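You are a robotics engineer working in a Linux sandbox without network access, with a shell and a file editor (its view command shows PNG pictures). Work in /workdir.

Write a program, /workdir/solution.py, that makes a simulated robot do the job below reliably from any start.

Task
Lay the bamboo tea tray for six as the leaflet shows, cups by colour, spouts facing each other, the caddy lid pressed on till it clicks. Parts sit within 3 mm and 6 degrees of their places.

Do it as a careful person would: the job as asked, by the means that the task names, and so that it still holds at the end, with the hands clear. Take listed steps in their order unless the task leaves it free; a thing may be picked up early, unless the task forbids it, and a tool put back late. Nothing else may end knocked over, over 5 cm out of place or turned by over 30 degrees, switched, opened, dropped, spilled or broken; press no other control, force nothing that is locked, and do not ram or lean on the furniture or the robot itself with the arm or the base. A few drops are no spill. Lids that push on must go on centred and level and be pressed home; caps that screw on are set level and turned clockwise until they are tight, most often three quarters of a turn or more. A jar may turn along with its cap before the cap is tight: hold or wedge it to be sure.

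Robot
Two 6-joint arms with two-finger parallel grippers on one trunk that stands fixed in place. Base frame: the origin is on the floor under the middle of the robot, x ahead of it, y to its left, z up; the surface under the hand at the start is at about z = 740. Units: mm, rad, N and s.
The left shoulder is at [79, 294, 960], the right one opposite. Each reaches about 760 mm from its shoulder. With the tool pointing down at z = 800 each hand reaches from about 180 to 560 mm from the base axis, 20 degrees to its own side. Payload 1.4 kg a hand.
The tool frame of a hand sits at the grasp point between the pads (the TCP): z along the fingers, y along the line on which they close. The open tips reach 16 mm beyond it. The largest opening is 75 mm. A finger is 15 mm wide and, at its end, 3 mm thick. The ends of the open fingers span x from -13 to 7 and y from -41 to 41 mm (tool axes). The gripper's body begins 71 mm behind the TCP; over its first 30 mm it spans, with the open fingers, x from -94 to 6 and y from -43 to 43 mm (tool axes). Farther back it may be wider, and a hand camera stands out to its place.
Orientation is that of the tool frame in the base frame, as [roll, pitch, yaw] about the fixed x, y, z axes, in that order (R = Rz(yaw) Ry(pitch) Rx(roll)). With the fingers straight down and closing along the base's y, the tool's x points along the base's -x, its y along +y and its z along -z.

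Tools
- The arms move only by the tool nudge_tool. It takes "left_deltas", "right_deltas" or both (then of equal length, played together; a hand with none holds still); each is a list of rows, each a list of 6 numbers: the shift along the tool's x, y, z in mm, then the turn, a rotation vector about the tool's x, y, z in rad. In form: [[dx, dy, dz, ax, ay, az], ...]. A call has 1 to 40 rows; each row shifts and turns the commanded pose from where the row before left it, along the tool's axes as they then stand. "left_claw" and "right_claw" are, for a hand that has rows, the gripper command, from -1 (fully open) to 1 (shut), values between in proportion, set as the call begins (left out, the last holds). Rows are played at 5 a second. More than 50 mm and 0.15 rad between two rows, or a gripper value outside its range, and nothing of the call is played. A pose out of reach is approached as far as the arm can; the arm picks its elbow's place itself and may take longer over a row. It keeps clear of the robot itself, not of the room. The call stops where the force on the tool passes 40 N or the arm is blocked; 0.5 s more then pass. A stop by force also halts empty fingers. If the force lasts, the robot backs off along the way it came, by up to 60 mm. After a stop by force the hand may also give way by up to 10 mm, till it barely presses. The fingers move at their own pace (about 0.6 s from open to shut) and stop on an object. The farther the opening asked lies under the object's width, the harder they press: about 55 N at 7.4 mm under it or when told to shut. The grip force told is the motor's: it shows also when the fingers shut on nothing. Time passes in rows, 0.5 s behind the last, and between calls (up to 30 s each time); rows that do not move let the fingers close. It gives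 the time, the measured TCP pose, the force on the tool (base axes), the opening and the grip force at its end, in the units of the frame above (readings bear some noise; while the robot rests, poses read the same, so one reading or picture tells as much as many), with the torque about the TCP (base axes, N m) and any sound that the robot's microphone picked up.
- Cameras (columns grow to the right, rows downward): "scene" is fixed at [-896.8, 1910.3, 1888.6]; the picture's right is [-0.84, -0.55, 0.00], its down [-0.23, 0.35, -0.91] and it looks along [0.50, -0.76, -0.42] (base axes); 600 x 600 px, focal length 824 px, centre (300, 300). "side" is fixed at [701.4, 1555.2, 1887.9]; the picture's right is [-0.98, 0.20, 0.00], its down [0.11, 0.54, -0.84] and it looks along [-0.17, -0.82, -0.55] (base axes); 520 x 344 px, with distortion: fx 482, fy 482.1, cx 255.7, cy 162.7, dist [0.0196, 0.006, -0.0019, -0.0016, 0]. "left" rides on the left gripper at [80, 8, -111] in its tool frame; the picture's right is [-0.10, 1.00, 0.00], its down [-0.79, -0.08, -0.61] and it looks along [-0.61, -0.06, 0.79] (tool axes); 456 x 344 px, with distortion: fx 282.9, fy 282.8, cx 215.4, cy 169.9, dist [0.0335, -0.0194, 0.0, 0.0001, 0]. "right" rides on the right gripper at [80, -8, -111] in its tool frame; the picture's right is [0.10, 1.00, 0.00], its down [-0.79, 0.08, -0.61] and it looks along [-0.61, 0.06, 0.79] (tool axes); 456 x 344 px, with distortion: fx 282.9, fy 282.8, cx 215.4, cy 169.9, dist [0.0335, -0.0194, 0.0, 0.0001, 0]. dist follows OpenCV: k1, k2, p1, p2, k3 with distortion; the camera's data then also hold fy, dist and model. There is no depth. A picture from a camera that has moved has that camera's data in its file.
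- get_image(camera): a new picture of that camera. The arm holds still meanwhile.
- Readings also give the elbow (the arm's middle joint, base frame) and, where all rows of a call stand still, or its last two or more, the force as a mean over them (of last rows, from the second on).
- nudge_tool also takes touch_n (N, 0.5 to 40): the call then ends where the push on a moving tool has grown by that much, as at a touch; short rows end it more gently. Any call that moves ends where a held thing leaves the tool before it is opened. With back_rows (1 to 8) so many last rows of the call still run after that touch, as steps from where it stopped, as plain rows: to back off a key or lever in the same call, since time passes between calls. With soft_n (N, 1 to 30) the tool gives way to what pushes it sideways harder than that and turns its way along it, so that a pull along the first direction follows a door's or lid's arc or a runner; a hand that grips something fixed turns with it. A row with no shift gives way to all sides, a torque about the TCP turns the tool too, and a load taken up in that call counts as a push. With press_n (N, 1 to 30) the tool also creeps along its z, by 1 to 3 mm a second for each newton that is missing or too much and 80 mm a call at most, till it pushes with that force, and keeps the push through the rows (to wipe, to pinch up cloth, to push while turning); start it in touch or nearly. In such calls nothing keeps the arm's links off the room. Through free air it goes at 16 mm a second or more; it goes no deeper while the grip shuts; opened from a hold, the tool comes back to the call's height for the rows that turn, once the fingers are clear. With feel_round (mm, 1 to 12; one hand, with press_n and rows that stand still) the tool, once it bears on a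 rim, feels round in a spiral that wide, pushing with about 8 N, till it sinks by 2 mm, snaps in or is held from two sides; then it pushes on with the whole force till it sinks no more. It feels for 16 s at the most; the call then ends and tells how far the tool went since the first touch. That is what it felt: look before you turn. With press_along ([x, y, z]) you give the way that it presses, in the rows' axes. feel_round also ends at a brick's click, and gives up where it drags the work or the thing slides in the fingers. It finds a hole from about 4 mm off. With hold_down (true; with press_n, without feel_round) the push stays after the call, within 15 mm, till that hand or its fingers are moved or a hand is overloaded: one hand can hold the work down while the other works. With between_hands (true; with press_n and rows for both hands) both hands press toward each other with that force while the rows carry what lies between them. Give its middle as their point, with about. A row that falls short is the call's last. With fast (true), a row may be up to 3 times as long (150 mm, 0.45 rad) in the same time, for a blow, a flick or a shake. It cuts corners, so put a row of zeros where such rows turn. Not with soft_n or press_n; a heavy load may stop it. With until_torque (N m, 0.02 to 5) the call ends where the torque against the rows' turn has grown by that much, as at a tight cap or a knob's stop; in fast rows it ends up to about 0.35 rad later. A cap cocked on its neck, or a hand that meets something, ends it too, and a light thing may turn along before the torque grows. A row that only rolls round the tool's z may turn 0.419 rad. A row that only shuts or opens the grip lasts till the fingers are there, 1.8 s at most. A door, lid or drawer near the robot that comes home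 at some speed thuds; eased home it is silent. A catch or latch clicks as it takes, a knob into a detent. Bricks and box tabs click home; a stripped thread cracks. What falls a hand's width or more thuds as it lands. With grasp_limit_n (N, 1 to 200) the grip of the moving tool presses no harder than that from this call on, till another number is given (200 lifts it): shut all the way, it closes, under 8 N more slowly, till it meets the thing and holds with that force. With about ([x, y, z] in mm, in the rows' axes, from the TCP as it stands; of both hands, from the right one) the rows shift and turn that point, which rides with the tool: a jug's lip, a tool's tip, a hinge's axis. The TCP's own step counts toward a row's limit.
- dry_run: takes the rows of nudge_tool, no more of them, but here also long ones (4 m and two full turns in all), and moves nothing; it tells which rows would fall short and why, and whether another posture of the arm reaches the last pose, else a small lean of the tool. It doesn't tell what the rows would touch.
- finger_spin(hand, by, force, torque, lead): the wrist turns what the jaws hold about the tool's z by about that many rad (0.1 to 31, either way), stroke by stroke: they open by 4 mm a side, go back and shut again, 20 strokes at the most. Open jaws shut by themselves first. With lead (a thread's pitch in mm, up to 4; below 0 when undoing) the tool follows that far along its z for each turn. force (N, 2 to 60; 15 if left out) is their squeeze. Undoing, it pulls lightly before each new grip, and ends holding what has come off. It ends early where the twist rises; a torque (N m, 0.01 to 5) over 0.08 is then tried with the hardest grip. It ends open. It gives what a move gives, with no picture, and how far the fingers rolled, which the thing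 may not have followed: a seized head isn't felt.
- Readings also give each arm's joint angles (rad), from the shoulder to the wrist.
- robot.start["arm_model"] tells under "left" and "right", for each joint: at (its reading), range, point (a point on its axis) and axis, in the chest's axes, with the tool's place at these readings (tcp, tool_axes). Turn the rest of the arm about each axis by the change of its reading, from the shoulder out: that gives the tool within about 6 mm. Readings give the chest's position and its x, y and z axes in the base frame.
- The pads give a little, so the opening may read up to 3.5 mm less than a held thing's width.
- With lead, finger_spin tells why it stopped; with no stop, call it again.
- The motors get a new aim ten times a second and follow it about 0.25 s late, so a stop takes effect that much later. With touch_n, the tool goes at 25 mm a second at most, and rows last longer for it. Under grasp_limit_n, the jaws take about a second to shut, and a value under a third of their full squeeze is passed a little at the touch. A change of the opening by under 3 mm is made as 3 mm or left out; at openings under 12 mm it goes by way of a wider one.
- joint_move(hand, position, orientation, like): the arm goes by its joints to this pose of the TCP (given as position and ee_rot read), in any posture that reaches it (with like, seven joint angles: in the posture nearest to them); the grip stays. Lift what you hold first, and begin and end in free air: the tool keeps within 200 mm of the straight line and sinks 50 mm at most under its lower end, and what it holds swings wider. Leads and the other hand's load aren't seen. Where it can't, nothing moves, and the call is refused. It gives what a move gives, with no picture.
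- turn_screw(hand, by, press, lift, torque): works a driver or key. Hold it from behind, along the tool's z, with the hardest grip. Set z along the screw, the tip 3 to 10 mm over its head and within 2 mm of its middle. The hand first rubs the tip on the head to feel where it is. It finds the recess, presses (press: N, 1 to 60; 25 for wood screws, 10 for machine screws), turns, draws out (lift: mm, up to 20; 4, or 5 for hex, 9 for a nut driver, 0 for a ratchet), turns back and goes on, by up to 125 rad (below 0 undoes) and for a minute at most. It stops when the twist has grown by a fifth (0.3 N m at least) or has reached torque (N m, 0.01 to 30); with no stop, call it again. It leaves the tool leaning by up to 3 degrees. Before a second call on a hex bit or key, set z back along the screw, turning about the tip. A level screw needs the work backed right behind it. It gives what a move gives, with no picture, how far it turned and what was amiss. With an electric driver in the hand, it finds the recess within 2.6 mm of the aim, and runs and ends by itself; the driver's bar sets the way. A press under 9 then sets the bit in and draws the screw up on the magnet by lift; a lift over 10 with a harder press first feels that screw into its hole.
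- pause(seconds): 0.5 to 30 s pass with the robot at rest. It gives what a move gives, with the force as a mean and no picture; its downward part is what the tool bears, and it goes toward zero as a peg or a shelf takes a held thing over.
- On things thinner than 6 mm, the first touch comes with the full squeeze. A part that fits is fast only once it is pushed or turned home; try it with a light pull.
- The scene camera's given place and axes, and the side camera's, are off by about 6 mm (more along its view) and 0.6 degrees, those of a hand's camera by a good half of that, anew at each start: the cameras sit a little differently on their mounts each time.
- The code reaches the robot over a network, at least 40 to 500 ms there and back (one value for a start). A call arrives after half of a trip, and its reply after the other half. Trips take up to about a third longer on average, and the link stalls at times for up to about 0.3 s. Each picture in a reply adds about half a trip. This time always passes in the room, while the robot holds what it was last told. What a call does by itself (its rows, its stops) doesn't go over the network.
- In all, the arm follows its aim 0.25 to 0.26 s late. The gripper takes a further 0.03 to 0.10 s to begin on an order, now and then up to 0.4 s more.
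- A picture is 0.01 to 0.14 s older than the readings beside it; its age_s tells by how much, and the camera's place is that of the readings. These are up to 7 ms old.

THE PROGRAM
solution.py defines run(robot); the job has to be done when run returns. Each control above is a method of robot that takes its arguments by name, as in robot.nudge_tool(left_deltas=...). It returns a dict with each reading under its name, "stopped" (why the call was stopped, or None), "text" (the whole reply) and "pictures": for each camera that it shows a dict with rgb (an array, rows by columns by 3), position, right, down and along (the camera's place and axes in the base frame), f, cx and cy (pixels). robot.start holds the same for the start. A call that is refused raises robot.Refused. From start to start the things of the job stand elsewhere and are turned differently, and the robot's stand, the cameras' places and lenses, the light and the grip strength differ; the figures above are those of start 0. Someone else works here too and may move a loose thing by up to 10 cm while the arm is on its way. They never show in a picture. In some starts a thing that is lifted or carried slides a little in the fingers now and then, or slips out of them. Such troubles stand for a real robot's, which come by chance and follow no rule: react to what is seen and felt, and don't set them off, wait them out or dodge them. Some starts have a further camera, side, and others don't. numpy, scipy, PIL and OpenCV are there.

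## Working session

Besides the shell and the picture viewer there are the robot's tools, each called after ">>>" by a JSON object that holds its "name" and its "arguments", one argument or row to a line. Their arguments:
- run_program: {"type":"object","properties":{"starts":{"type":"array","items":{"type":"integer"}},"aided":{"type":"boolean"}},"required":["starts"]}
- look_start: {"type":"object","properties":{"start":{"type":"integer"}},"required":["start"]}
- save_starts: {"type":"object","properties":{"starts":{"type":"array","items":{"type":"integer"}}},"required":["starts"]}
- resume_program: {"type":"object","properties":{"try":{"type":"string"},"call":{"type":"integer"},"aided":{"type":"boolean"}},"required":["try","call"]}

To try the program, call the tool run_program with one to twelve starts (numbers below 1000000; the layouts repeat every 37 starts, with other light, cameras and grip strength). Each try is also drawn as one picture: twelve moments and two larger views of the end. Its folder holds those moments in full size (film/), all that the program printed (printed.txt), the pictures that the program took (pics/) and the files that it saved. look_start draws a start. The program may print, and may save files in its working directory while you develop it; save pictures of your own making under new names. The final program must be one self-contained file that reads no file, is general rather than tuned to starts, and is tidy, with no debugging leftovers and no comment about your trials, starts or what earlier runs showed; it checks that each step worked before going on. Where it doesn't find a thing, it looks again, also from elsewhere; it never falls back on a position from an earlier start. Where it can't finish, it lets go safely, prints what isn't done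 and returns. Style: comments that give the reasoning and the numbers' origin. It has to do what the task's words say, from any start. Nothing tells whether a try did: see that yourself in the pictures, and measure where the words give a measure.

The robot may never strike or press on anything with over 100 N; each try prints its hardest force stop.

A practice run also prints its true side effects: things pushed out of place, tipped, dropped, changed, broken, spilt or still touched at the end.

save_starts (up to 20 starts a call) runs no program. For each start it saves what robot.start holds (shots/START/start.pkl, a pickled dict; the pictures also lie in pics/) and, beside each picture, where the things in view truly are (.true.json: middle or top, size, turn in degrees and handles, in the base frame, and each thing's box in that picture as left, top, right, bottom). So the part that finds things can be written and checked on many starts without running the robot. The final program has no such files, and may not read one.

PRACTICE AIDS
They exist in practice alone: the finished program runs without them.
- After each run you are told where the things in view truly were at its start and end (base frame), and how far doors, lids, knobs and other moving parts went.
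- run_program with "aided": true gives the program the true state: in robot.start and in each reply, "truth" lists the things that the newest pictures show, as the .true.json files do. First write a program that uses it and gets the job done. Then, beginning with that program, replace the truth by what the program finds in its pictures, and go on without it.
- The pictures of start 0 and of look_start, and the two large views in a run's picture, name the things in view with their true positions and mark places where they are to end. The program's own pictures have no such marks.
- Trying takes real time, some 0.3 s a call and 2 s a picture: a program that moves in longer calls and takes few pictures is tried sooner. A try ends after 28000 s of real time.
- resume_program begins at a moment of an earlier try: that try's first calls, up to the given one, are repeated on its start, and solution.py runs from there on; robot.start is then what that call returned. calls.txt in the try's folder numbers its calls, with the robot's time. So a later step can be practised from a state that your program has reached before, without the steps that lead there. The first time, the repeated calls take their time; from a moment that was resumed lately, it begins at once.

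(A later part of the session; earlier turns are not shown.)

>>> {"name": "run_program", "arguments": {
  "starts": [0,2,3]
}}

```text
start 0: the program ran to its end; ended at 248 s after 145 calls; force stops 0; side effects: none; picture: runs/018_start0/film.png
truly, at the start (base frame, mm): bamboo tea tray middle [410.0, -7.0, 759.0], turned -93.0 degrees; cup stand middle [296.0, 208.0, 748.0], turned 172.0 degrees; green tea cup middle [410.0, -292.0, 758.0], turned 169.0 degrees; cup stand middle [292.0, -222.0, 748.0], turned -31.0 degrees; white tea cup middle [395.0, 297.0, 758.0], turned -95.0 degrees; cup stand middle [409.0, 195.0, 748.0], turned -91.0 degrees; blue tea cup middle [500.0, -293.0, 758.0], turned -90.0 degrees; cup stand middle [397.0, -211.0, 748.0], turned -91.0 degrees; blue tea cup middle [465.0, 278.0, 758.0], turned -85.0 degrees; cup stand middle [491.0, 198.0, 748.0], turned -86.0 degrees; green tea cup middle [328.0, -315.0, 758.0], turned 147.0 degrees; cup stand middle [490.0, -218.0, 748.0], turned -94.0 degrees; white tea cup middle [287.0, 294.0, 758.0], turned -109.0 degrees; clay teapot middle [425.0, 388.0, 771.0], turned 16.0 degrees; tea infuser middle [308.0, 416.0, 762.0], turned -95.0 degrees; teapot lid middle [581.0, 226.0, 755.0], turned -87.0 degrees
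truly, at the end (base frame, mm): bamboo tea tray middle [410.0, -7.0, 759.0], turned -93.0 degrees; cup stand middle [296.0, 208.0, 748.0], turned 172.0 degrees; green tea cup middle [410.0, -292.0, 758.0], turned 169.0 degrees; cup stand middle [292.0, -222.0, 748.0], turned -31.0 degrees; white tea cup middle [395.0, 297.0, 758.0], turned -95.0 degrees; cup stand middle [409.0, 195.0, 748.0], turned -91.0 degrees; blue tea cup middle [500.0, -293.0, 758.0], turned -90.0 degrees; cup stand middle [397.0, -211.0, 748.0], turned -91.0 degrees; blue tea cup middle [465.0, 278.0, 758.0], turned -85.0 degrees; cup stand middle [491.0, 198.0, 748.0], turned -86.0 degrees; green tea cup middle [328.0, -315.0, 758.0], turned 147.0 degrees; cup stand middle [490.0, -218.0, 748.0], turned -94.0 degrees; white tea cup middle [287.0, 294.0, 758.0], turned -109.0 degrees; clay teapot middle [425.0, 388.0, 771.0], turned 16.0 degrees; tea infuser middle [308.0, 416.0, 762.0], turned -95.0 degrees; teapot lid middle [581.0, 226.0, 755.0], turned -87.0 degrees

start 2: the program ran to its end; ended at 276 s after 145 calls; force stops 0; side effects: none; picture: runs/018_start2/film.png
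truly, at the start (base frame, mm): bamboo tea tray middle [452.0, -16.0, 759.0], turned -89.0 degrees; cup stand middle [387.0, 189.0, 748.0], turned -106.0 degrees; green tea cup middle [408.0, -306.0, 758.0], turned -157.0 degrees; cup stand middle [389.0, -222.0, 748.0], turned -65.0 degrees; white tea cup middle [445.0, 297.0, 758.0], turned 36.0 degrees; cup stand middle [689.0, 294.0, 748.0], turned 114.0 degrees; blue tea cup middle [484.0, -326.0, 758.0], turned -90.0 degrees; cup stand middle [569.0, -388.0, 748.0], turned 152.0 degrees; blue tea cup middle [529.0, 415.0, 758.0], turned -50.0 degrees; cup stand middle [490.0, 203.0, 748.0], turned -80.0 degrees; green tea cup middle [286.0, -237.0, 758.0], turned -59.0 degrees; cup stand middle [497.0, -226.0, 748.0], turned -100.0 degrees; white tea cup middle [293.0, 303.0, 758.0], turned -117.0 degrees; clay teapot middle [392.0, 383.0, 771.0], turned 0.0 degrees; tea infuser middle [290.0, 402.0, 762.0], turned -35.0 degrees; teapot lid middle [585.0, 200.0, 755.0], turned 10.0 degrees
truly, at the end (base frame, mm): bamboo tea tray middle [452.0, -16.0, 759.0], turned -89.0 degrees; cup stand middle [387.0, 189.0, 748.0], turned -106.0 degrees; green tea cup middle [408.0, -306.0, 758.0], turned -157.0 degrees; cup stand middle [389.0, -222.0, 748.0], turned -65.0 degrees; white tea cup middle [445.0, 297.0, 758.0], turned 36.0 degrees; cup stand middle [689.0, 294.0, 748.0], turned 114.0 degrees; blue tea cup middle [484.0, -326.0, 758.0], turned -90.0 degrees; cup stand middle [569.0, -388.0, 748.0], turned 152.0 degrees; blue tea cup middle [529.0, 415.0, 758.0], turned -50.0 degrees; cup stand middle [490.0, 203.0, 748.0], turned -80.0 degrees; green tea cup middle [286.0, -237.0, 758.0], turned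 -59.0 degrees; cup stand middle [497.0, -226.0, 748.0], turned -100.0 degrees; white tea cup middle [293.0, 303.0, 758.0], turned -117.0 degrees; clay teapot middle [392.0, 383.0, 771.0], turned 0.0 degrees; tea infuser middle [290.0, 402.0, 762.0], turned -35.0 degrees; teapot lid middle [585.0, 200.0, 755.0], turned 10.0 degrees

start 3: the program ran to its end; ended at 252 s after 145 calls; force stops 0; side effects: none; picture: runs/018_start3/film.png
truly, at the start (base frame, mm): bamboo tea tray middle [472.0, 8.0, 759.0], turned -88.0 degrees; cup stand middle [344.0, 219.0, 748.0], turned -95.0 degrees; green tea cup middle [426.0, -327.0, 758.0], turned -84.0 degrees; cup stand middle [326.0, -189.0, 748.0], turned 91.0 degrees; white tea cup middle [436.0, 299.0, 758.0], turned 41.0 degrees; cup stand middle [651.0, 238.0, 748.0], turned 100.0 degrees; blue tea cup middle [504.0, -310.0, 758.0], turned -63.0 degrees; cup stand middle [456.0, -199.0, 748.0], turned -105.0 degrees; blue tea cup middle [603.0, 412.0, 758.0], turned 166.0 degrees; cup stand middle [477.0, 219.0, 748.0], turned -92.0 degrees; green tea cup middle [345.0, -305.0, 758.0], turned -126.0 degrees; cup stand middle [648.0, -351.0, 748.0], turned 24.0 degrees; white tea cup middle [330.0, 307.0, 758.0], turned 32.0 degrees; clay teapot middle [466.0, 394.0, 771.0], turned 15.0 degrees; tea infuser middle [348.0, 391.0, 762.0], turned -83.0 degrees; teapot lid middle [666.0, 138.0, 755.0], turned -76.0 degrees
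truly, at the end (base frame, mm): bamboo tea tray middle [472.0, 8.0, 759.0], turned -88.0 degrees; cup stand middle [344.0, 219.0, 748.0], turned -95.0 degrees; green tea cup middle [426.0, -327.0, 758.0], turned -84.0 degrees; cup stand middle [326.0, -189.0, 748.0], turned 91.0 degrees; white tea cup middle [436.0, 299.0, 758.0], turned 41.0 degrees; cup stand middle [651.0, 238.0, 748.0], turned 100.0 degrees; blue tea cup middle [504.0, -310.0, 758.0], turned -63.0 degrees; cup stand middle [456.0, -199.0, 748.0], turned -105.0 degrees; blue tea cup middle [603.0, 412.0, 758.0], turned 166.0 degrees; cup stand middle [477.0, 219.0, 748.0], turned -92.0 degrees; green tea cup middle [345.0, -305.0, 758.0], turned -126.0 degrees; cup stand middle [648.0, -351.0, 748.0], turned 24.0 degrees; white tea cup middle [330.0, 307.0, 758.0], turned 32.0 degrees; clay teapot middle [466.0, 394.0, 771.0], turned 15.0 degrees; tea infuser middle [348.0, 391.0, 762.0], turned -83.0 degrees; teapot lid middle [666.0, 138.0, 755.0], turned -76.0 degrees
```

```bash
cd /workdir && cat src/30_shapes.py src/35_parts.py src/40_seeing.py
```

```text
# ---------------------------------------------------------------------------
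# Shapes. Each tells which of its edges an eye can see (points and directions,
# in its own frame) and which points it hides from that eye.
# ---------------------------------------------------------------------------

def strokes(corners, spacing):
    """Points and directions along a polyline."""
    points, directions = [], []
    for a, b in zip(corners, corners[1:]):
        length = np.linalg.norm(b - a)
        count = max(1, round(length / spacing))
        points.append(a + (np.arange(count)[:, None] + 0.5) / count * (b - a))
        directions.append(np.tile((b - a) / length, (count, 1)))
    return np.vstack(points), np.vstack(directions)


class Turned:
    """A body of revolution, with tubes for a spout or a handle.

    The profile lists (radius, height) from the middle of the bottom, up the
    outside and down the inside. `marks` are its corners that show as lines
    even against the body itself. A tube lists (x, height, radius)."""

    signed = False

    def __init__(self, profile, marks=(), tubes=()):
        self.profile, self.marks = np.array(profile, float), list(marks)
        self.tubes = [np.array(tube, float) for tube in tubes]
        step = np.diff(self.profile, axis=0)
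        self.normals = step[:, ::-1] * [1, -1] / np.linalg.norm(step, axis=1)[:, None]
        self.radius, self.height = self.profile.max(0)
        self.extent = max([self.radius] + [(abs(t[:, 0]) + t[:, 2]).max() for t in self.tubes])
        self.middle = UP * self.height / 2
        self.ball = math.hypot(self.extent, self.height / 2)
        beads = [strokes(tube, 4.0)[0] for tube in self.tubes]
        self.beads = np.vstack(beads) if beads else np.zeros((0, 3))
        # For keeping clear: upright cylinders (x, radius, height of the top or of the underside).
        r, z = self.profile.T
        wider = r[:, None] < r
        self.tops = np.array([(0, r[i], z[i]) for i in range(len(r)) if not (wider[i] & (z >= z[i] - 1)).any()]
                             + [(x, radius, height + radius) for x, height, radius in self.beads[::2]])
        self.undersides = np.array([(0, r[i], z[i]) for i in range(len(r)) if not (wider[i] & (z <= z[i])).any()]
                                   + [(x, radius, height - radius) for x, height, radius in self.beads[::2]])

    def crossings(self, points, eye):
        """Where the lines from points (0) to the eye (1) cross the body; nan where they don't."""
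        way = eye - points
        r0, z0 = self.profile[:-1].T
        dr, dz = np.diff(self.profile, axis=0).T
        dz = np.where(np.abs(dz) < 0.02, 0.02, dz)  # a flat face is taken as a very blunt cone
        there = r0 + (points[:, 2:] - z0) * dr / dz
        growth = way[:, 2:] * dr / dz
        a = (way[:, :2] ** 2).sum(1)[:, None] - growth ** 2
        b = (way[:, :2] * points[:, :2]).sum(1)[:, None] - there * growth
        c = (points[:, :2] ** 2).sum(1)[:, None] - there ** 2
        with np.errstate(invalid="ignore", divide="ignore"):
            root = np.sqrt(b * b - a * c)
            roots = np.stack([(root - b) / a, (-root - b) / a])
            share = (points[:, 2:] + roots * way[:, 2:] - z0) / dz
            return np.hstack(np.where((share >= 0) & (share <= 1), roots, np.nan))

    def hides(self, points, eye):
        hidden = (np.abs(self.crossings(points, eye) - 0.5) < 0.5).any(1)
        if self.tubes:
            way = eye - points
            way /= np.linalg.norm(way, axis=1)[:, None]
            to_bead = self.beads[:, [0, 0, 1]] * [1, 0, 1] - points[:, None]
            along = np.maximum((to_bead * way[:, None]).sum(2), 0)
            hidden |= ((to_bead ** 2).sum(2) - along ** 2 < (0.9 * self.beads[:, 2]) ** 2).any(1)
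        return hidden

    def edges(self, eye, spacing):
        (r, z), (nr, nz) = self.profile.T, self.normals.T
        out, bearing = max(math.hypot(eye[0], eye[1]), 1e-6), math.atan2(eye[1], eye[0])
        lift = nz * (eye[2] - z[:-1]) - nr * r[:-1]  # a face is seen where nr * out * cos + lift > 0
        points, directions, outward, marked = [], [], [], []
        for i in range(1, len(r) - 1):
            ring = circle(max(10, int(2 * math.pi * r[i] / spacing)))
            seen = np.outer(ring[:, :2] @ eye[:2], nr[i - 1:i + 1]) + lift[i - 1:i + 1] > 0
            ring = ring[seen.any(1) if i in self.marks else seen[:, 0] != seen[:, 1]]
            normal = self.normals[i - 1] + self.normals[i]
            normal /= np.linalg.norm(normal)
            points.append(ring * r[i] + UP * z[i])
            directions.append(ring[:, [1, 0, 2]] * [-1, 1, 0])
            outward.append(ring * normal[0] + UP * normal[1])
            marked += [i in self.marks] * len(ring)
        for i in np.flatnonzero(np.abs(lift) < np.abs(nr) * out):
            half = math.acos(-lift[i] / (nr[i] * out))
            for angle in (bearing - half, bearing + half):
                spoke = np.array([math.cos(angle), math.sin(angle), 0])
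                line, along = strokes(self.profile[i:i + 2] @ [spoke, UP], spacing)
                points.append(line)
                directions.append(along)
                outward.append(np.tile(spoke * nr[i] + UP * nz[i], (len(line), 1)))
                marked += [False] * len(line)
        for tube in self.tubes:
            line, along = strokes(tube, spacing)
            middle, along = line[:, [0, 0, 1]] * [1, 0, 1], along[:, [0, 0, 1]] * [1, 0, 1]
            across = np.cross(along, eye - middle)
            across /= np.linalg.norm(across, axis=1)[:, None]
            for side in (across, -across):
                points.append(middle + side * line[:, 2:])
                directions.append(along)
                outward.append(side)
                marked += [False] * len(line)
        points, directions = np.vstack(points), np.vstack(directions)
        clear = points + 0.15 * np.vstack(outward)
        keep = ~self.hides(clear, eye) & (np.array(marked) | np.isnan(self.crossings(clear, eye)).all(1))
        return points[keep], directions[keep]


class Tray:
    """The tray; x runs to the leaflet's right and y to its far side.

    Its edges are signed: the brighter side lies to the left of their direction."""

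    signed = True
    HALF = np.array([150.0, 138.0])
    RIM_WIDTH, RIM, DECK, FLOOR, SKIRT = 6.1, 24.9, 22.0, 16.2, 17.7
    # (x, y, radius) of the recesses: pot, pitcher, caddy, then the stands' middle and near row.
    RECESSES = np.array([(-84, 82, 22.45), (30, 82, 19.45), (115, 102, 22.45),
                         (-92, -15, 18.45), (0, -15, 18.45), (92, -15, 18.45),
                         (-92, -97, 18.45), (0, -97, 18.45), (92, -97, 18.45)])
    HOLDER = (118.0, 44.0)
    middle, ball = UP * 12, 205.0

    def hides(self, points, eye):
        share = (self.RIM - points[:, 2:]) / (eye[2] - points[:, 2:])
        through = (points + share * (eye - points))[:, :2]
        return (points[:, 2] < self.FLOOR - 4) & (np.abs(through) < self.HALF).all(1)

    def edges(self, eye, spacing):
        pieces = []
        for normal in circle(4).round():
            along = np.cross(normal, UP)
            half, length = np.abs(normal[:2]) @ self.HALF, np.abs(along[:2]) @ self.HALF - 12
            # Of the dark rim's two walls the one turned to the eye shows its lower end.
            outer = normal * half + UP * (self.SKIRT if eye @ normal > half else self.RIM)
            inner = normal * (half - self.RIM_WIDTH) + UP * (
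                self.DECK if eye @ normal < half - self.RIM_WIDTH else self.RIM)
            pieces.append(strokes([outer - length * along, outer + length * along], 2 * spacing))
            pieces.append(strokes([inner + length * along, inner - length * along], 2 * spacing))
        for x, y, radius in self.RECESSES:
            ring = circle(max(12, int(2 * math.pi * radius / spacing)))
            view = eye - [x, y, self.DECK]
            facing = ring @ view / np.linalg.norm(view)
            # The far wall is a dark crescent; the floor is brighter than the deck.
            for part, height, way in ((ring[facing < -0.3], self.DECK, 1), (ring[facing < -0.3], self.FLOOR, -1),
                                      (ring[facing > 0.05], self.DECK, -1)):
                pieces.append((part * radius + [x, y, height], way * np.cross(part, UP)))
        return np.vstack([p for p, _ in pieces]), np.vstack([d for _, d in pieces])


class Fingers:
    """The black fingers as the hand's camera sees them, measured in its pictures.

    Rows are (x, y, z) in the tool frame, y counted from a finger's inner face."""

    signed = True
    BACK = np.array([(5.91, 2.87, 14), (5.81, 4.16, 7), (6.02, 5.3, 0), (5.07, 6.88, -6),
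                     (7.78, 8.66, -20), (6.05, 17.08, -35), (6.71, 20.06, -44), (6, 24, -59)])
    FRONT = np.array([(-10.44, 0, 10), (-17.73, 0, 2), (-23.41, 0, -7), (-35.64, 1.19, -18),
                      (-45.68, 1.73, -30), (-60.46, 3.51, -42), (-94, 0, -58)])
    TIP = np.array([(5, 0, 16.6), (5, 2.4, 16.6)])

    def __init__(self, width):
        self.width = width

    def placed(self, points, side):
        return (points + [0, self.width / 2, 0]) * [1, side, 1]

    def edges(self, eye, spacing):
        pieces = []
        for side in (1, -1):
            pieces.append(strokes(self.placed(self.BACK[:-1], side)[::side], 4.0))
            pieces.append(strokes(self.placed(self.TIP, side)[::side], 1.0))
            if self.width > 30:
                pieces.append(strokes(self.placed(self.FRONT[:-1], side)[::-side], 4.0))
        return np.vstack([p for p, _ in pieces]), np.vstack([d for _, d in pieces])

    def balls(self):
        """Spheres (x, y, z, radius) that cover both fingers."""
        balls = []
        for z in (15, 10, 3, -6, -17, -30, -44, -58):
            thickness = np.interp(-z, -self.BACK[:, 2], self.BACK[:, 1])
            front, radius = np.interp(-z, [-16, *-self.FRONT[:, 2]], [-5, *self.FRONT[:, 0]]), thickness / 2
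            count = 2 + int((6 - front) / max(8, thickness))
            for share in np.linspace(0, 1, count):
                size = max(1.5, radius * (1 - 0.6 * share))  # the fingers thin out toward their front edge
                balls += [(6 - size + share * (front - 6 + 2 * size), side * (self.width / 2 + size), z, size)
                          for side in (1, -1)]
        return np.array(balls)

    def slabs(self):
        """Convex slices that together fill both fingers."""
        levels = [np.vstack([self.TIP, (-4, 0, 15)])]
        for x, y, z in self.BACK[1:]:
            front = np.interp(-z, -self.FRONT[:, 2], self.FRONT[:, 0])
            levels.append(np.array([(x, y, z), (x, 0, z), (front, 0, z)]))
        return [self.placed(np.vstack(pair), side) for pair in zip(levels, levels[1:]) for side in (1, -1)]


# ---------------------------------------------------------------------------
# The tea set. Its sizes were fitted to its edges in close pictures from all sides.
# ---------------------------------------------------------------------------

TEAPOT = Turned([(0, 0), (20.2, 0), (20.4, 5), (24.6, 9.2), (28.8, 17.1), (29.4, 28), (29.8, 40.9), (28.6, 52.8),
                 (25, 61.9), (20.7, 61.3), (21, 54), (25, 35), (20, 10), (0, 8)], marks=[9],
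                tubes=[[(-28.1, 49.7, 3.5), (-44.6, 52.4, 3.5), (-51.1, 49.5, 3.5), (-54, 42.9, 3.4),
                        (-53.8, 32.1, 3.3), (-49.7, 26, 3.4), (-44.1, 24, 3.4), (-29.1, 21.5, 3.4)],
                       [(30, 28.8, 6), (42.9, 38.1, 5), (49.8, 55.3, 3.5)]])
INFUSER = Turned([(0, 0), (18.7, 0), (19.5, 42), (24.4, 42.6), (24.5, 44.3), (18.5, 44.3), (18, 1), (0, 1)],
                 marks=[4, 5])
TEAPOT_LID = Turned([(0, 0), (15.8, 0), (15.9, 7.4), (24.9, 7.4), (24.9, 9.8), (17.1, 14), (4.5, 17.1), (4.5, 20.1),
                     (7.4, 22.1), (7.3, 28.1), (5, 30.7), (0, 31.1)])
PITCHER = Turned([(0, 0), (17.5, 0), (17.5, 6.1), (24.7, 9.8), (26.8, 16.3), (26.8, 38), (27.1, 58), (24, 58),
                  (24, 18), (0, 10)], marks=[7],
                 tubes=[[(-25, 48.8, 2.7), (-38.8, 49.9, 2.8), (-45.4, 46.6, 2.8), (-46.1, 35.9, 3.1),
                         (-44.6, 27.2, 3.1), (-38.2, 23.1, 2.7), (-26, 22.2, 2.7)],
                        [(25.9, 40.1, 3.9), (38.8, 55.4, 3.2)]])
STRAINER = Turned([(0, 0), (15.9, 0), (20.8, 4), (22.7, 9), (28.1, 9), (28.4, 18.3), (27.4, 18.3), (27.4, 10.1),
                   (21.5, 10.1), (19.5, 4.1), (15, 1.1), (0, 1)], marks=[5])
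CADDY = Turned([(0, 0), (21, 0), (21.8, 33.5), (21.7, 45.7), (21.7, 54), (19.2, 54), (19.1, 63.8), (18.4, 63.8),
                (18.4, 2), (0, 2)], marks=[2, 3, 7])
CADDY_LID = Turned([(0, 0), (22.7, 0), (23, 13.1), (20.9, 14.5), (0, 14.5)])
BRUSH = Turned([(0, 0), (7.7, 0), (7.7, 42.7), (8.1, 43), (8.1, 49.4), (7.6, 49.7), (10.6, 70.8), (7.7, 80.6),
                (3.4, 84.4), (0, 85.9)], marks=[3, 4])
BRUSH_STAND = Turned([(0, 0), (23.8, 0), (23.8, 4.3), (13.7, 4.3), (13.8, 21.2), (9.7, 21.2), (9.7, 5), (0, 5)])
HOLDER = Turned([(0, 0), (12.45, 0), (12.45, 15.3), (8.55, 15.3), (8.55, 0.5), (0, 0.5)], marks=[3])
STAND = Turned([(0, 0), (16.7, 0), (16.7, 7), (27.8, 7.7), (28, 15.8), (14.9, 15.3), (14, 12), (0, 12)], marks=[5])
CUP = Turned([(0, 0), (11.6, 0), (12.4, 7.4), (17.8, 11.2), (22.5, 14), (23.5, 32.1), (25, 35.6), (23.4, 36.9),
              (22.3, 36), (21, 16), (14, 11), (0, 10)])

# Colours against the table's, as logarithms: red over green, blue over green, brightness.
# Means and spreads over pictures in different light.
COLOURS = {
    "table": ((0.0, 0.0, -0.05), (0.025, 0.04, 0.3)),
    "bamboo": ((0.08, -0.15, -0.1), (0.035, 0.07, 0.3)),
    "walnut": ((0.08, 0.06, -0.75), (0.05, 0.065, 0.25)),
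    "clay": ((0.26, 0.04, -0.6), (0.07, 0.06, 0.45)),
    "grey": ((-0.14, 0.18, -0.2), (0.03, 0.05, 0.45)),
    "green": ((-0.43, -0.02, -0.5), (0.12, 0.08, 0.35)),
    "blue": ((-0.32, 0.55, -0.66), (0.14, 0.15, 0.35)),
    "red": ((0.72, 0.0, -0.9), (0.17, 0.1, 0.4)),
    "gold": ((0.08, -0.53, -0.35), (0.07, 0.13, 0.35)),
}

# discs: level cuts (height, radius) through the part that show its colour from any side.
# tips, width: how high above its foot the fingertips go, and how wide it is in the grip.
Kind = namedtuple("Kind", "shape colour count discs tips width")
KINDS = {
    "teapot": Kind(TEAPOT, "clay", 1, [(12, 26), (58, 25)], 28, 59.5),
    "infuser": Kind(INFUSER, "grey", 1, [(44, 24)], 38, 49),
    "teapot lid": Kind(TEAPOT_LID, "clay", 1, [(11, 25)], 19.5, 14.5),
    "pitcher": Kind(PITCHER, "grey", 1, [(12, 25), (57, 25)], 38, 54),
    "strainer": Kind(STRAINER, "grey", 1, [(15, 28)], 9.5, 56.5),
    "caddy": Kind(CADDY, "red", 1, [(2, 21), (63, 19)], 36, 43.5),
    "caddy lid": Kind(CADDY_LID, "gold", 1, [(8, 22)], 3.5, 45.5),
    "brush": Kind(BRUSH, None, 1, [], 34, 18),
    "brush stand": Kind(BRUSH_STAND, "walnut", 1, [(4, 23)], 8, 27.5),
    "stand": Kind(STAND, "walnut", 6, [(13, 28)], 7.3, 56),
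    "green cup": Kind(CUP, "green", 2, [(14, 21), (35, 24)], 24, 50),
    "white cup": Kind(CUP, "grey", 2, [(14, 21), (35, 24)], 24, 50),
    "blue cup": Kind(CUP, "blue", 2, [(14, 21), (35, 24)], 24, 50),
}


# ---------------------------------------------------------------------------
# Seeing: poses and the arms' errors are fitted to the edges in the pictures.
# ---------------------------------------------------------------------------

def small(error):
    return pose(error[:3], rot(error[3:]))


class Thing:
    """Something with a shape and a pose.

    `rest` is counted from the tool while a `hand` holds it, from the `tray` while it rides on that."""

    def __init__(self, name, shape, rest=None, spread=(1,) * 6, hand=None, tray=None):
        self.name, self.shape, self.hand, self.tray = name, shape, hand, tray
        self.false_alarms = 0
        self.put(rest, spread)

    def put(self, rest, spread):
        self.rest, self.error = rest, Unknown(spread)

    def pose(self, tool=None):
        own = self.rest @ small(self.error.value)
        if self.hand:
            return (self.hand.tool() if tool is None else tool) @ own
        return self.tray.pose() @ own if self.tray else own

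    def move(self, there, spread, hand=None, tray=None):
        """Note that it is at this pose of the base frame, and with what it moves from now on."""
        self.hand, self.tray = hand, tray
        self.put(inverse(hand.tool() if hand else tray.pose() if tray else np.eye(4)) @ there, spread)


class Picture:
    """A hand camera's picture, with the joint readings at which it was taken."""

    BODY_ROW = 255  # from this row on the gripper's body is in the way
    # What the calibration leaves unexplained: errors of the joints, and a shift.
    SLACK = np.array([0.0025, 0.0015, 0.0015, 0.002, 0.003, 0.003, 0.1, 0.1, 0.1])

    def __init__(self, arm, data):
        self.arm, self.rgb = arm, data["rgb"]
        self.smooth = cv2.GaussianBlur(self.rgb.astype(np.float32), (0, 0), 0.7)
        self.focal, self.centre = np.array([data["f"], data["fy"]]), np.array([data["cx"], data["cy"]])
        self.distortion = data["dist"][:2]
        self.q = arm.q
        self.slack = Unknown(self.SLACK)
        self.fingers = Thing("fingers", Fingers(arm.width), np.eye(4), hand=arm)
        self.mask_fingers()

    def tool(self):
        return self.arm.tool_at(self.q, self.slack.value)

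    def camera(self):
        return self.tool() @ self.arm.mount()

    def project(self, points):
        """Pixels of points given in the camera's frame."""
        flat = points[..., :2] / np.maximum(points[..., 2:], 1.0)
        square = np.minimum((flat * flat).sum(-1, keepdims=True), 1.5)
        return flat * (1 + square * (self.distortion[0] + square * self.distortion[1])) * self.focal + self.centre

    def mask_fingers(self):
        """Mark the pixels that show the room rather than the hand or the picture's border."""
        self.free = np.zeros(self.rgb.shape[:2], np.uint8)
        self.free[3:self.BODY_ROW, 3:-3] = 1
        for slab in self.fingers.shape.slabs():
            pixels = self.project(apply(inverse(self.arm.mount()), slab))
            cv2.fillConvexPoly(self.free, cv2.convexHull(pixels.round().astype(np.int32)), 0)
        self.free = cv2.erode(self.free, np.ones((5, 5), np.uint8))

    def shows(self, pixels):
        rows, columns = self.free.shape
        at = np.clip(np.rint(pixels), 0, [columns - 1, rows - 1]).astype(int)
        return self.free[at[..., 1], at[..., 0]] > 0

    def colours(self, pixels, image=None):
        pixels = pixels.astype(np.float32)
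        return cv2.remap(self.smooth if image is None else image, pixels[..., 0], pixels[..., 1],
                         cv2.INTER_CUBIC, borderMode=cv2.BORDER_REPLICATE)

    def from_above(self, xs, ys, height):
        """The pixels of a level grid at this height, where it is in view, and how far away."""
        view = inverse(self.camera()).astype(np.float32)
        seen = (xs[:, None, None] * view[:3, 0] + ys[None, :, None] * view[:3, 1]
                + np.float32(height) * view[:3, 2] + view[:3, 3])
        pixels = self.project(seen)
        return pixels, self.shows(pixels) & (seen[..., 2] > 30), np.linalg.norm(seen, axis=2)

    def tints(self):
        """For each colour in COLOURS, how likely each pixel is of it."""
        light = np.log(cv2.pyrDown(self.rgb).astype(np.float32) + 12) - self.arm.table_colour
        shade = np.stack([light[..., 0] - light[..., 1], light[..., 2] - light[..., 1], light.mean(2)], -1)
        odds = {name: (1 + (((shade - np.float32(mean)) / np.float32(spread)) ** 2).sum(2) / 6) ** -4.5
                / math.prod(spread) for name, (mean, spread) in COLOURS.items()}
        total = sum(odds.values()) + 1.0  # one more share stands for any other colour
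        return {name: share / total for name, share in odds.items()}

    def tint(self, colour, pixels):
        return self.colours(pixels.reshape(-1, pixels.shape[-2], 2) / 2, self.tints[colour]).reshape(pixels.shape[:-1])

    def unhidden(self, points, others, tool):
        """Which of these points (camera frame) have none of the other things in front of them."""
        view = inverse(tool @ self.arm.mount())
        clear = np.ones(len(points), bool)
        lengths = np.linalg.norm(points, axis=1)
        for other in others:
            there = view @ other.pose(tool)
            middle = apply(there, other.shape.middle)
            along = np.minimum(points @ middle / lengths, lengths)
            near = clear & (middle @ middle - along * (2 * points @ middle / lengths - along) < other.shape.ball ** 2)
            if near.any():
                back = inverse(there)
                clear[near] = ~other.shape.hides(apply(back, points[near]), back[:3, 3])
        return clear

    def outline(self, thing, scene=()):
        """The thing's visible edge points in its own frame, their pixels and the edges' normals there."""
        tool = self.tool()
        there = inverse(tool @ self.arm.mount()) @ thing.pose(tool)
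        eye = inverse(there)[:3, 3]
        if thing is not self.fingers:
            x, y, z = apply(there, thing.shape.middle)
            if z < -thing.shape.ball or max(abs(x) - 0.87 * z, -y - 0.61 * z, y - 0.33 * z) > 1.4 * thing.shape.ball:
                return np.zeros((0, 3)), np.zeros((0, 2)), np.zeros((0, 2))
        points, directions = thing.shape.edges(eye, max(2.0, np.linalg.norm(eye) / 80))
        seen = apply(there, points)
        pixels = self.project(seen)
        along = self.project(seen + 0.5 * directions @ there[:3, :3].T) - pixels
        normals = along[:, ::-1] * [1, -1] / (np.linalg.norm(along, axis=1)[:, None] + 1e-9)
        keep = seen[:, 2] > 30
        if thing is not self.fingers:
            keep &= self.shows(pixels)
            keep[keep] = self.unhidden(seen[keep], [other for other in scene if other is not thing], tool)
        return points[keep], pixels[keep], normals[keep]

    def edges_near(self, pixels, normals, reach, signed):
        """Offset along each normal to the best edge within `reach` pixels, and its contrast."""
        pitch = 0.5 if reach < 8 else 1.0
        steps = np.arange(-reach - 2, reach + 2.01, pitch)
        spots = pixels[:, None] + steps[:, None] * normals[:, None]
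        beside = 1.2 * normals[:, None, ::-1] * [1, -1]
        colours = (self.colours(spots - beside) + self.colours(spots) + self.colours(spots + beside)) / 3
        slope = (colours[:, 2:] - colours[:, :-2]) / (2 * pitch)
        light = slope.mean(2)
        # Changes of hue count more than those of brightness, which shadows cause too.
        strength = light if signed else np.sqrt(light ** 2 + 3 * ((slope - light[..., None]) ** 2).mean(2))
        level = colours[:, 1:-1].mean(2) + 25
        steps, rows = steps[1:-1], np.arange(len(pixels))
        inner = strength[:, 1:-1]
        peaks = (inner >= strength[:, 2:]) & (inner > strength[:, :-2]) & (inner > 0)
        merit = np.sqrt(np.abs(inner) / level[:, 1:-1]) * np.exp(-0.7 * (steps[1:-1] / reach) ** 2) * peaks
        best = merit.argmax(1) + 1
        before, top, after = strength[rows, best - 1], strength[rows, best], strength[rows, best + 1]
        offsets = steps[best] + pitch * np.clip(0.5 * (before - after) / (before - 2 * top + after - 1e-9), -1, 1)
        return offsets, np.where(peaks.any(1), top / level[rows, best], 0.0)

    def match(self, thing, scene, reach):
        """Edge points of a thing with their offsets from the picture's edges and their weights."""
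        points, pixels, normals = self.outline(thing, scene)
        if not len(points):
            return points, normals, np.zeros(0), np.zeros(0)
        offsets, contrast = self.edges_near(pixels, normals, reach, thing.shape.signed)
        weights = contrast ** 2 / (contrast ** 2 + 0.03 ** 2)  # the table's grain stays under 0.03
        if thing is not self.fingers:
            weights *= self.shows(pixels + offsets[:, None] * normals)
        return points, normals, offsets, weights

    def bears_out(self, thing, scene):
        """The pixels of the thing's outline, and for each a share from 0 to 1 of an edge right on it."""
        points, _, offsets, weights = self.match(thing, scene, 2.5)
        pixels = self.project(apply(inverse(self.camera()) @ thing.pose(self.tool()), points))
        return pixels, weights * np.exp(-0.5 * (offsets / 0.9) ** 2)

    def camera_motions(self, unknowns):
        """How the camera moves, in its own frame, for each component of these unknowns."""
        back, motions = inverse(self.camera()), {}
        for unknown in (self.arm.mount_error, self.arm.joint_error, self.slack):
            if unknown in unknowns:
                columns = []
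                for i, value in enumerate(unknown.value):
                    unknown.value[i] = value + 1e-5
                    step = back @ self.camera()
                    unknown.value[i] = value
                    columns.append(np.concatenate([step[:3, 3], turn_of(step[:3, :3])]) / 1e-5)
                motions[unknown] = np.array(columns).T
        return motions


def fit(pictures, things, unknowns, reaches, scene=(), fingers=False):
    """Adjust the unknowns until the things' edges lie on those in the pictures.

    One robust Gauss-Newton step is made for each search reach (pixels).
    Returns each unknown's standard deviations."""
    ends = np.cumsum([len(unknown.value) for unknown in unknowns])
    slots = {unknown: slice(end - len(unknown.value), end) for unknown, end in zip(unknowns, ends)}
    for reach in reaches:
        scale = max(0.5, reach / 4)
        stiffness = np.concatenate([unknown.spread for unknown in unknowns]) ** -2.0
        normal = np.diag(stiffness)
        pull = stiffness * np.concatenate([unknown.mean - unknown.value for unknown in unknowns])
        for picture in pictures:
            tool, motions = picture.tool(), None
            view = inverse(tool @ picture.arm.mount())
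            for thing in list(things) + [picture.fingers] * fingers:
                points, normals, offsets, weights = picture.match(thing, scene, reach)
                if len(points) < 4:
                    continue
                motions = picture.camera_motions(slots) if motions is None else motions
                seen = apply(view @ thing.pose(tool), points)
                slope = normals * picture.focal / seen[:, 2:]
                slope = np.column_stack([slope, -(slope * seen[:, :2]).sum(1) / seen[:, 2]])
                by_camera = -np.hstack([slope, np.cross(seen, slope)])
                blocks = {unknown: by_camera @ motion for unknown, motion in motions.items()
                          if thing.hand is None or unknown is picture.arm.mount_error}
                for moved in (thing, thing.tray):
                    if moved and moved.error in slots:
                        there = view @ moved.pose(tool)
                        along = slope @ there[:3, :3]
                        turned = np.cross(apply(inverse(there), seen), along)
                        blocks[moved.error] = np.hstack([along @ rot(moved.error.value[3:]).T, turned])
                weights = weights / (1 + (offsets / scale) ** 2) ** 2 / (1.5 * scale) ** 2
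                for one, a in blocks.items():
                    pull[slots[one]] += a.T @ (weights * offsets)
                    for other, b in blocks.items():
                        normal[slots[one], slots[other]] += (a.T * weights) @ b
        step = np.linalg.solve(normal, pull)
        for unknown in unknowns:
            unknown.value += step[slots[unknown]]
    deviations = np.sqrt(np.diag(np.linalg.inv(normal)))
    return {unknown: deviations[slots[unknown]] for unknown in unknowns}


def support(pictures, thing, scene=()):
    """How many of the thing's edge points have an edge on them, and how many are in view."""
    borne = [picture.bears_out(thing, scene)[1] for picture in pictures]
    return sum(shares.sum() for shares in borne), sum(len(shares) for shares in borne)
```

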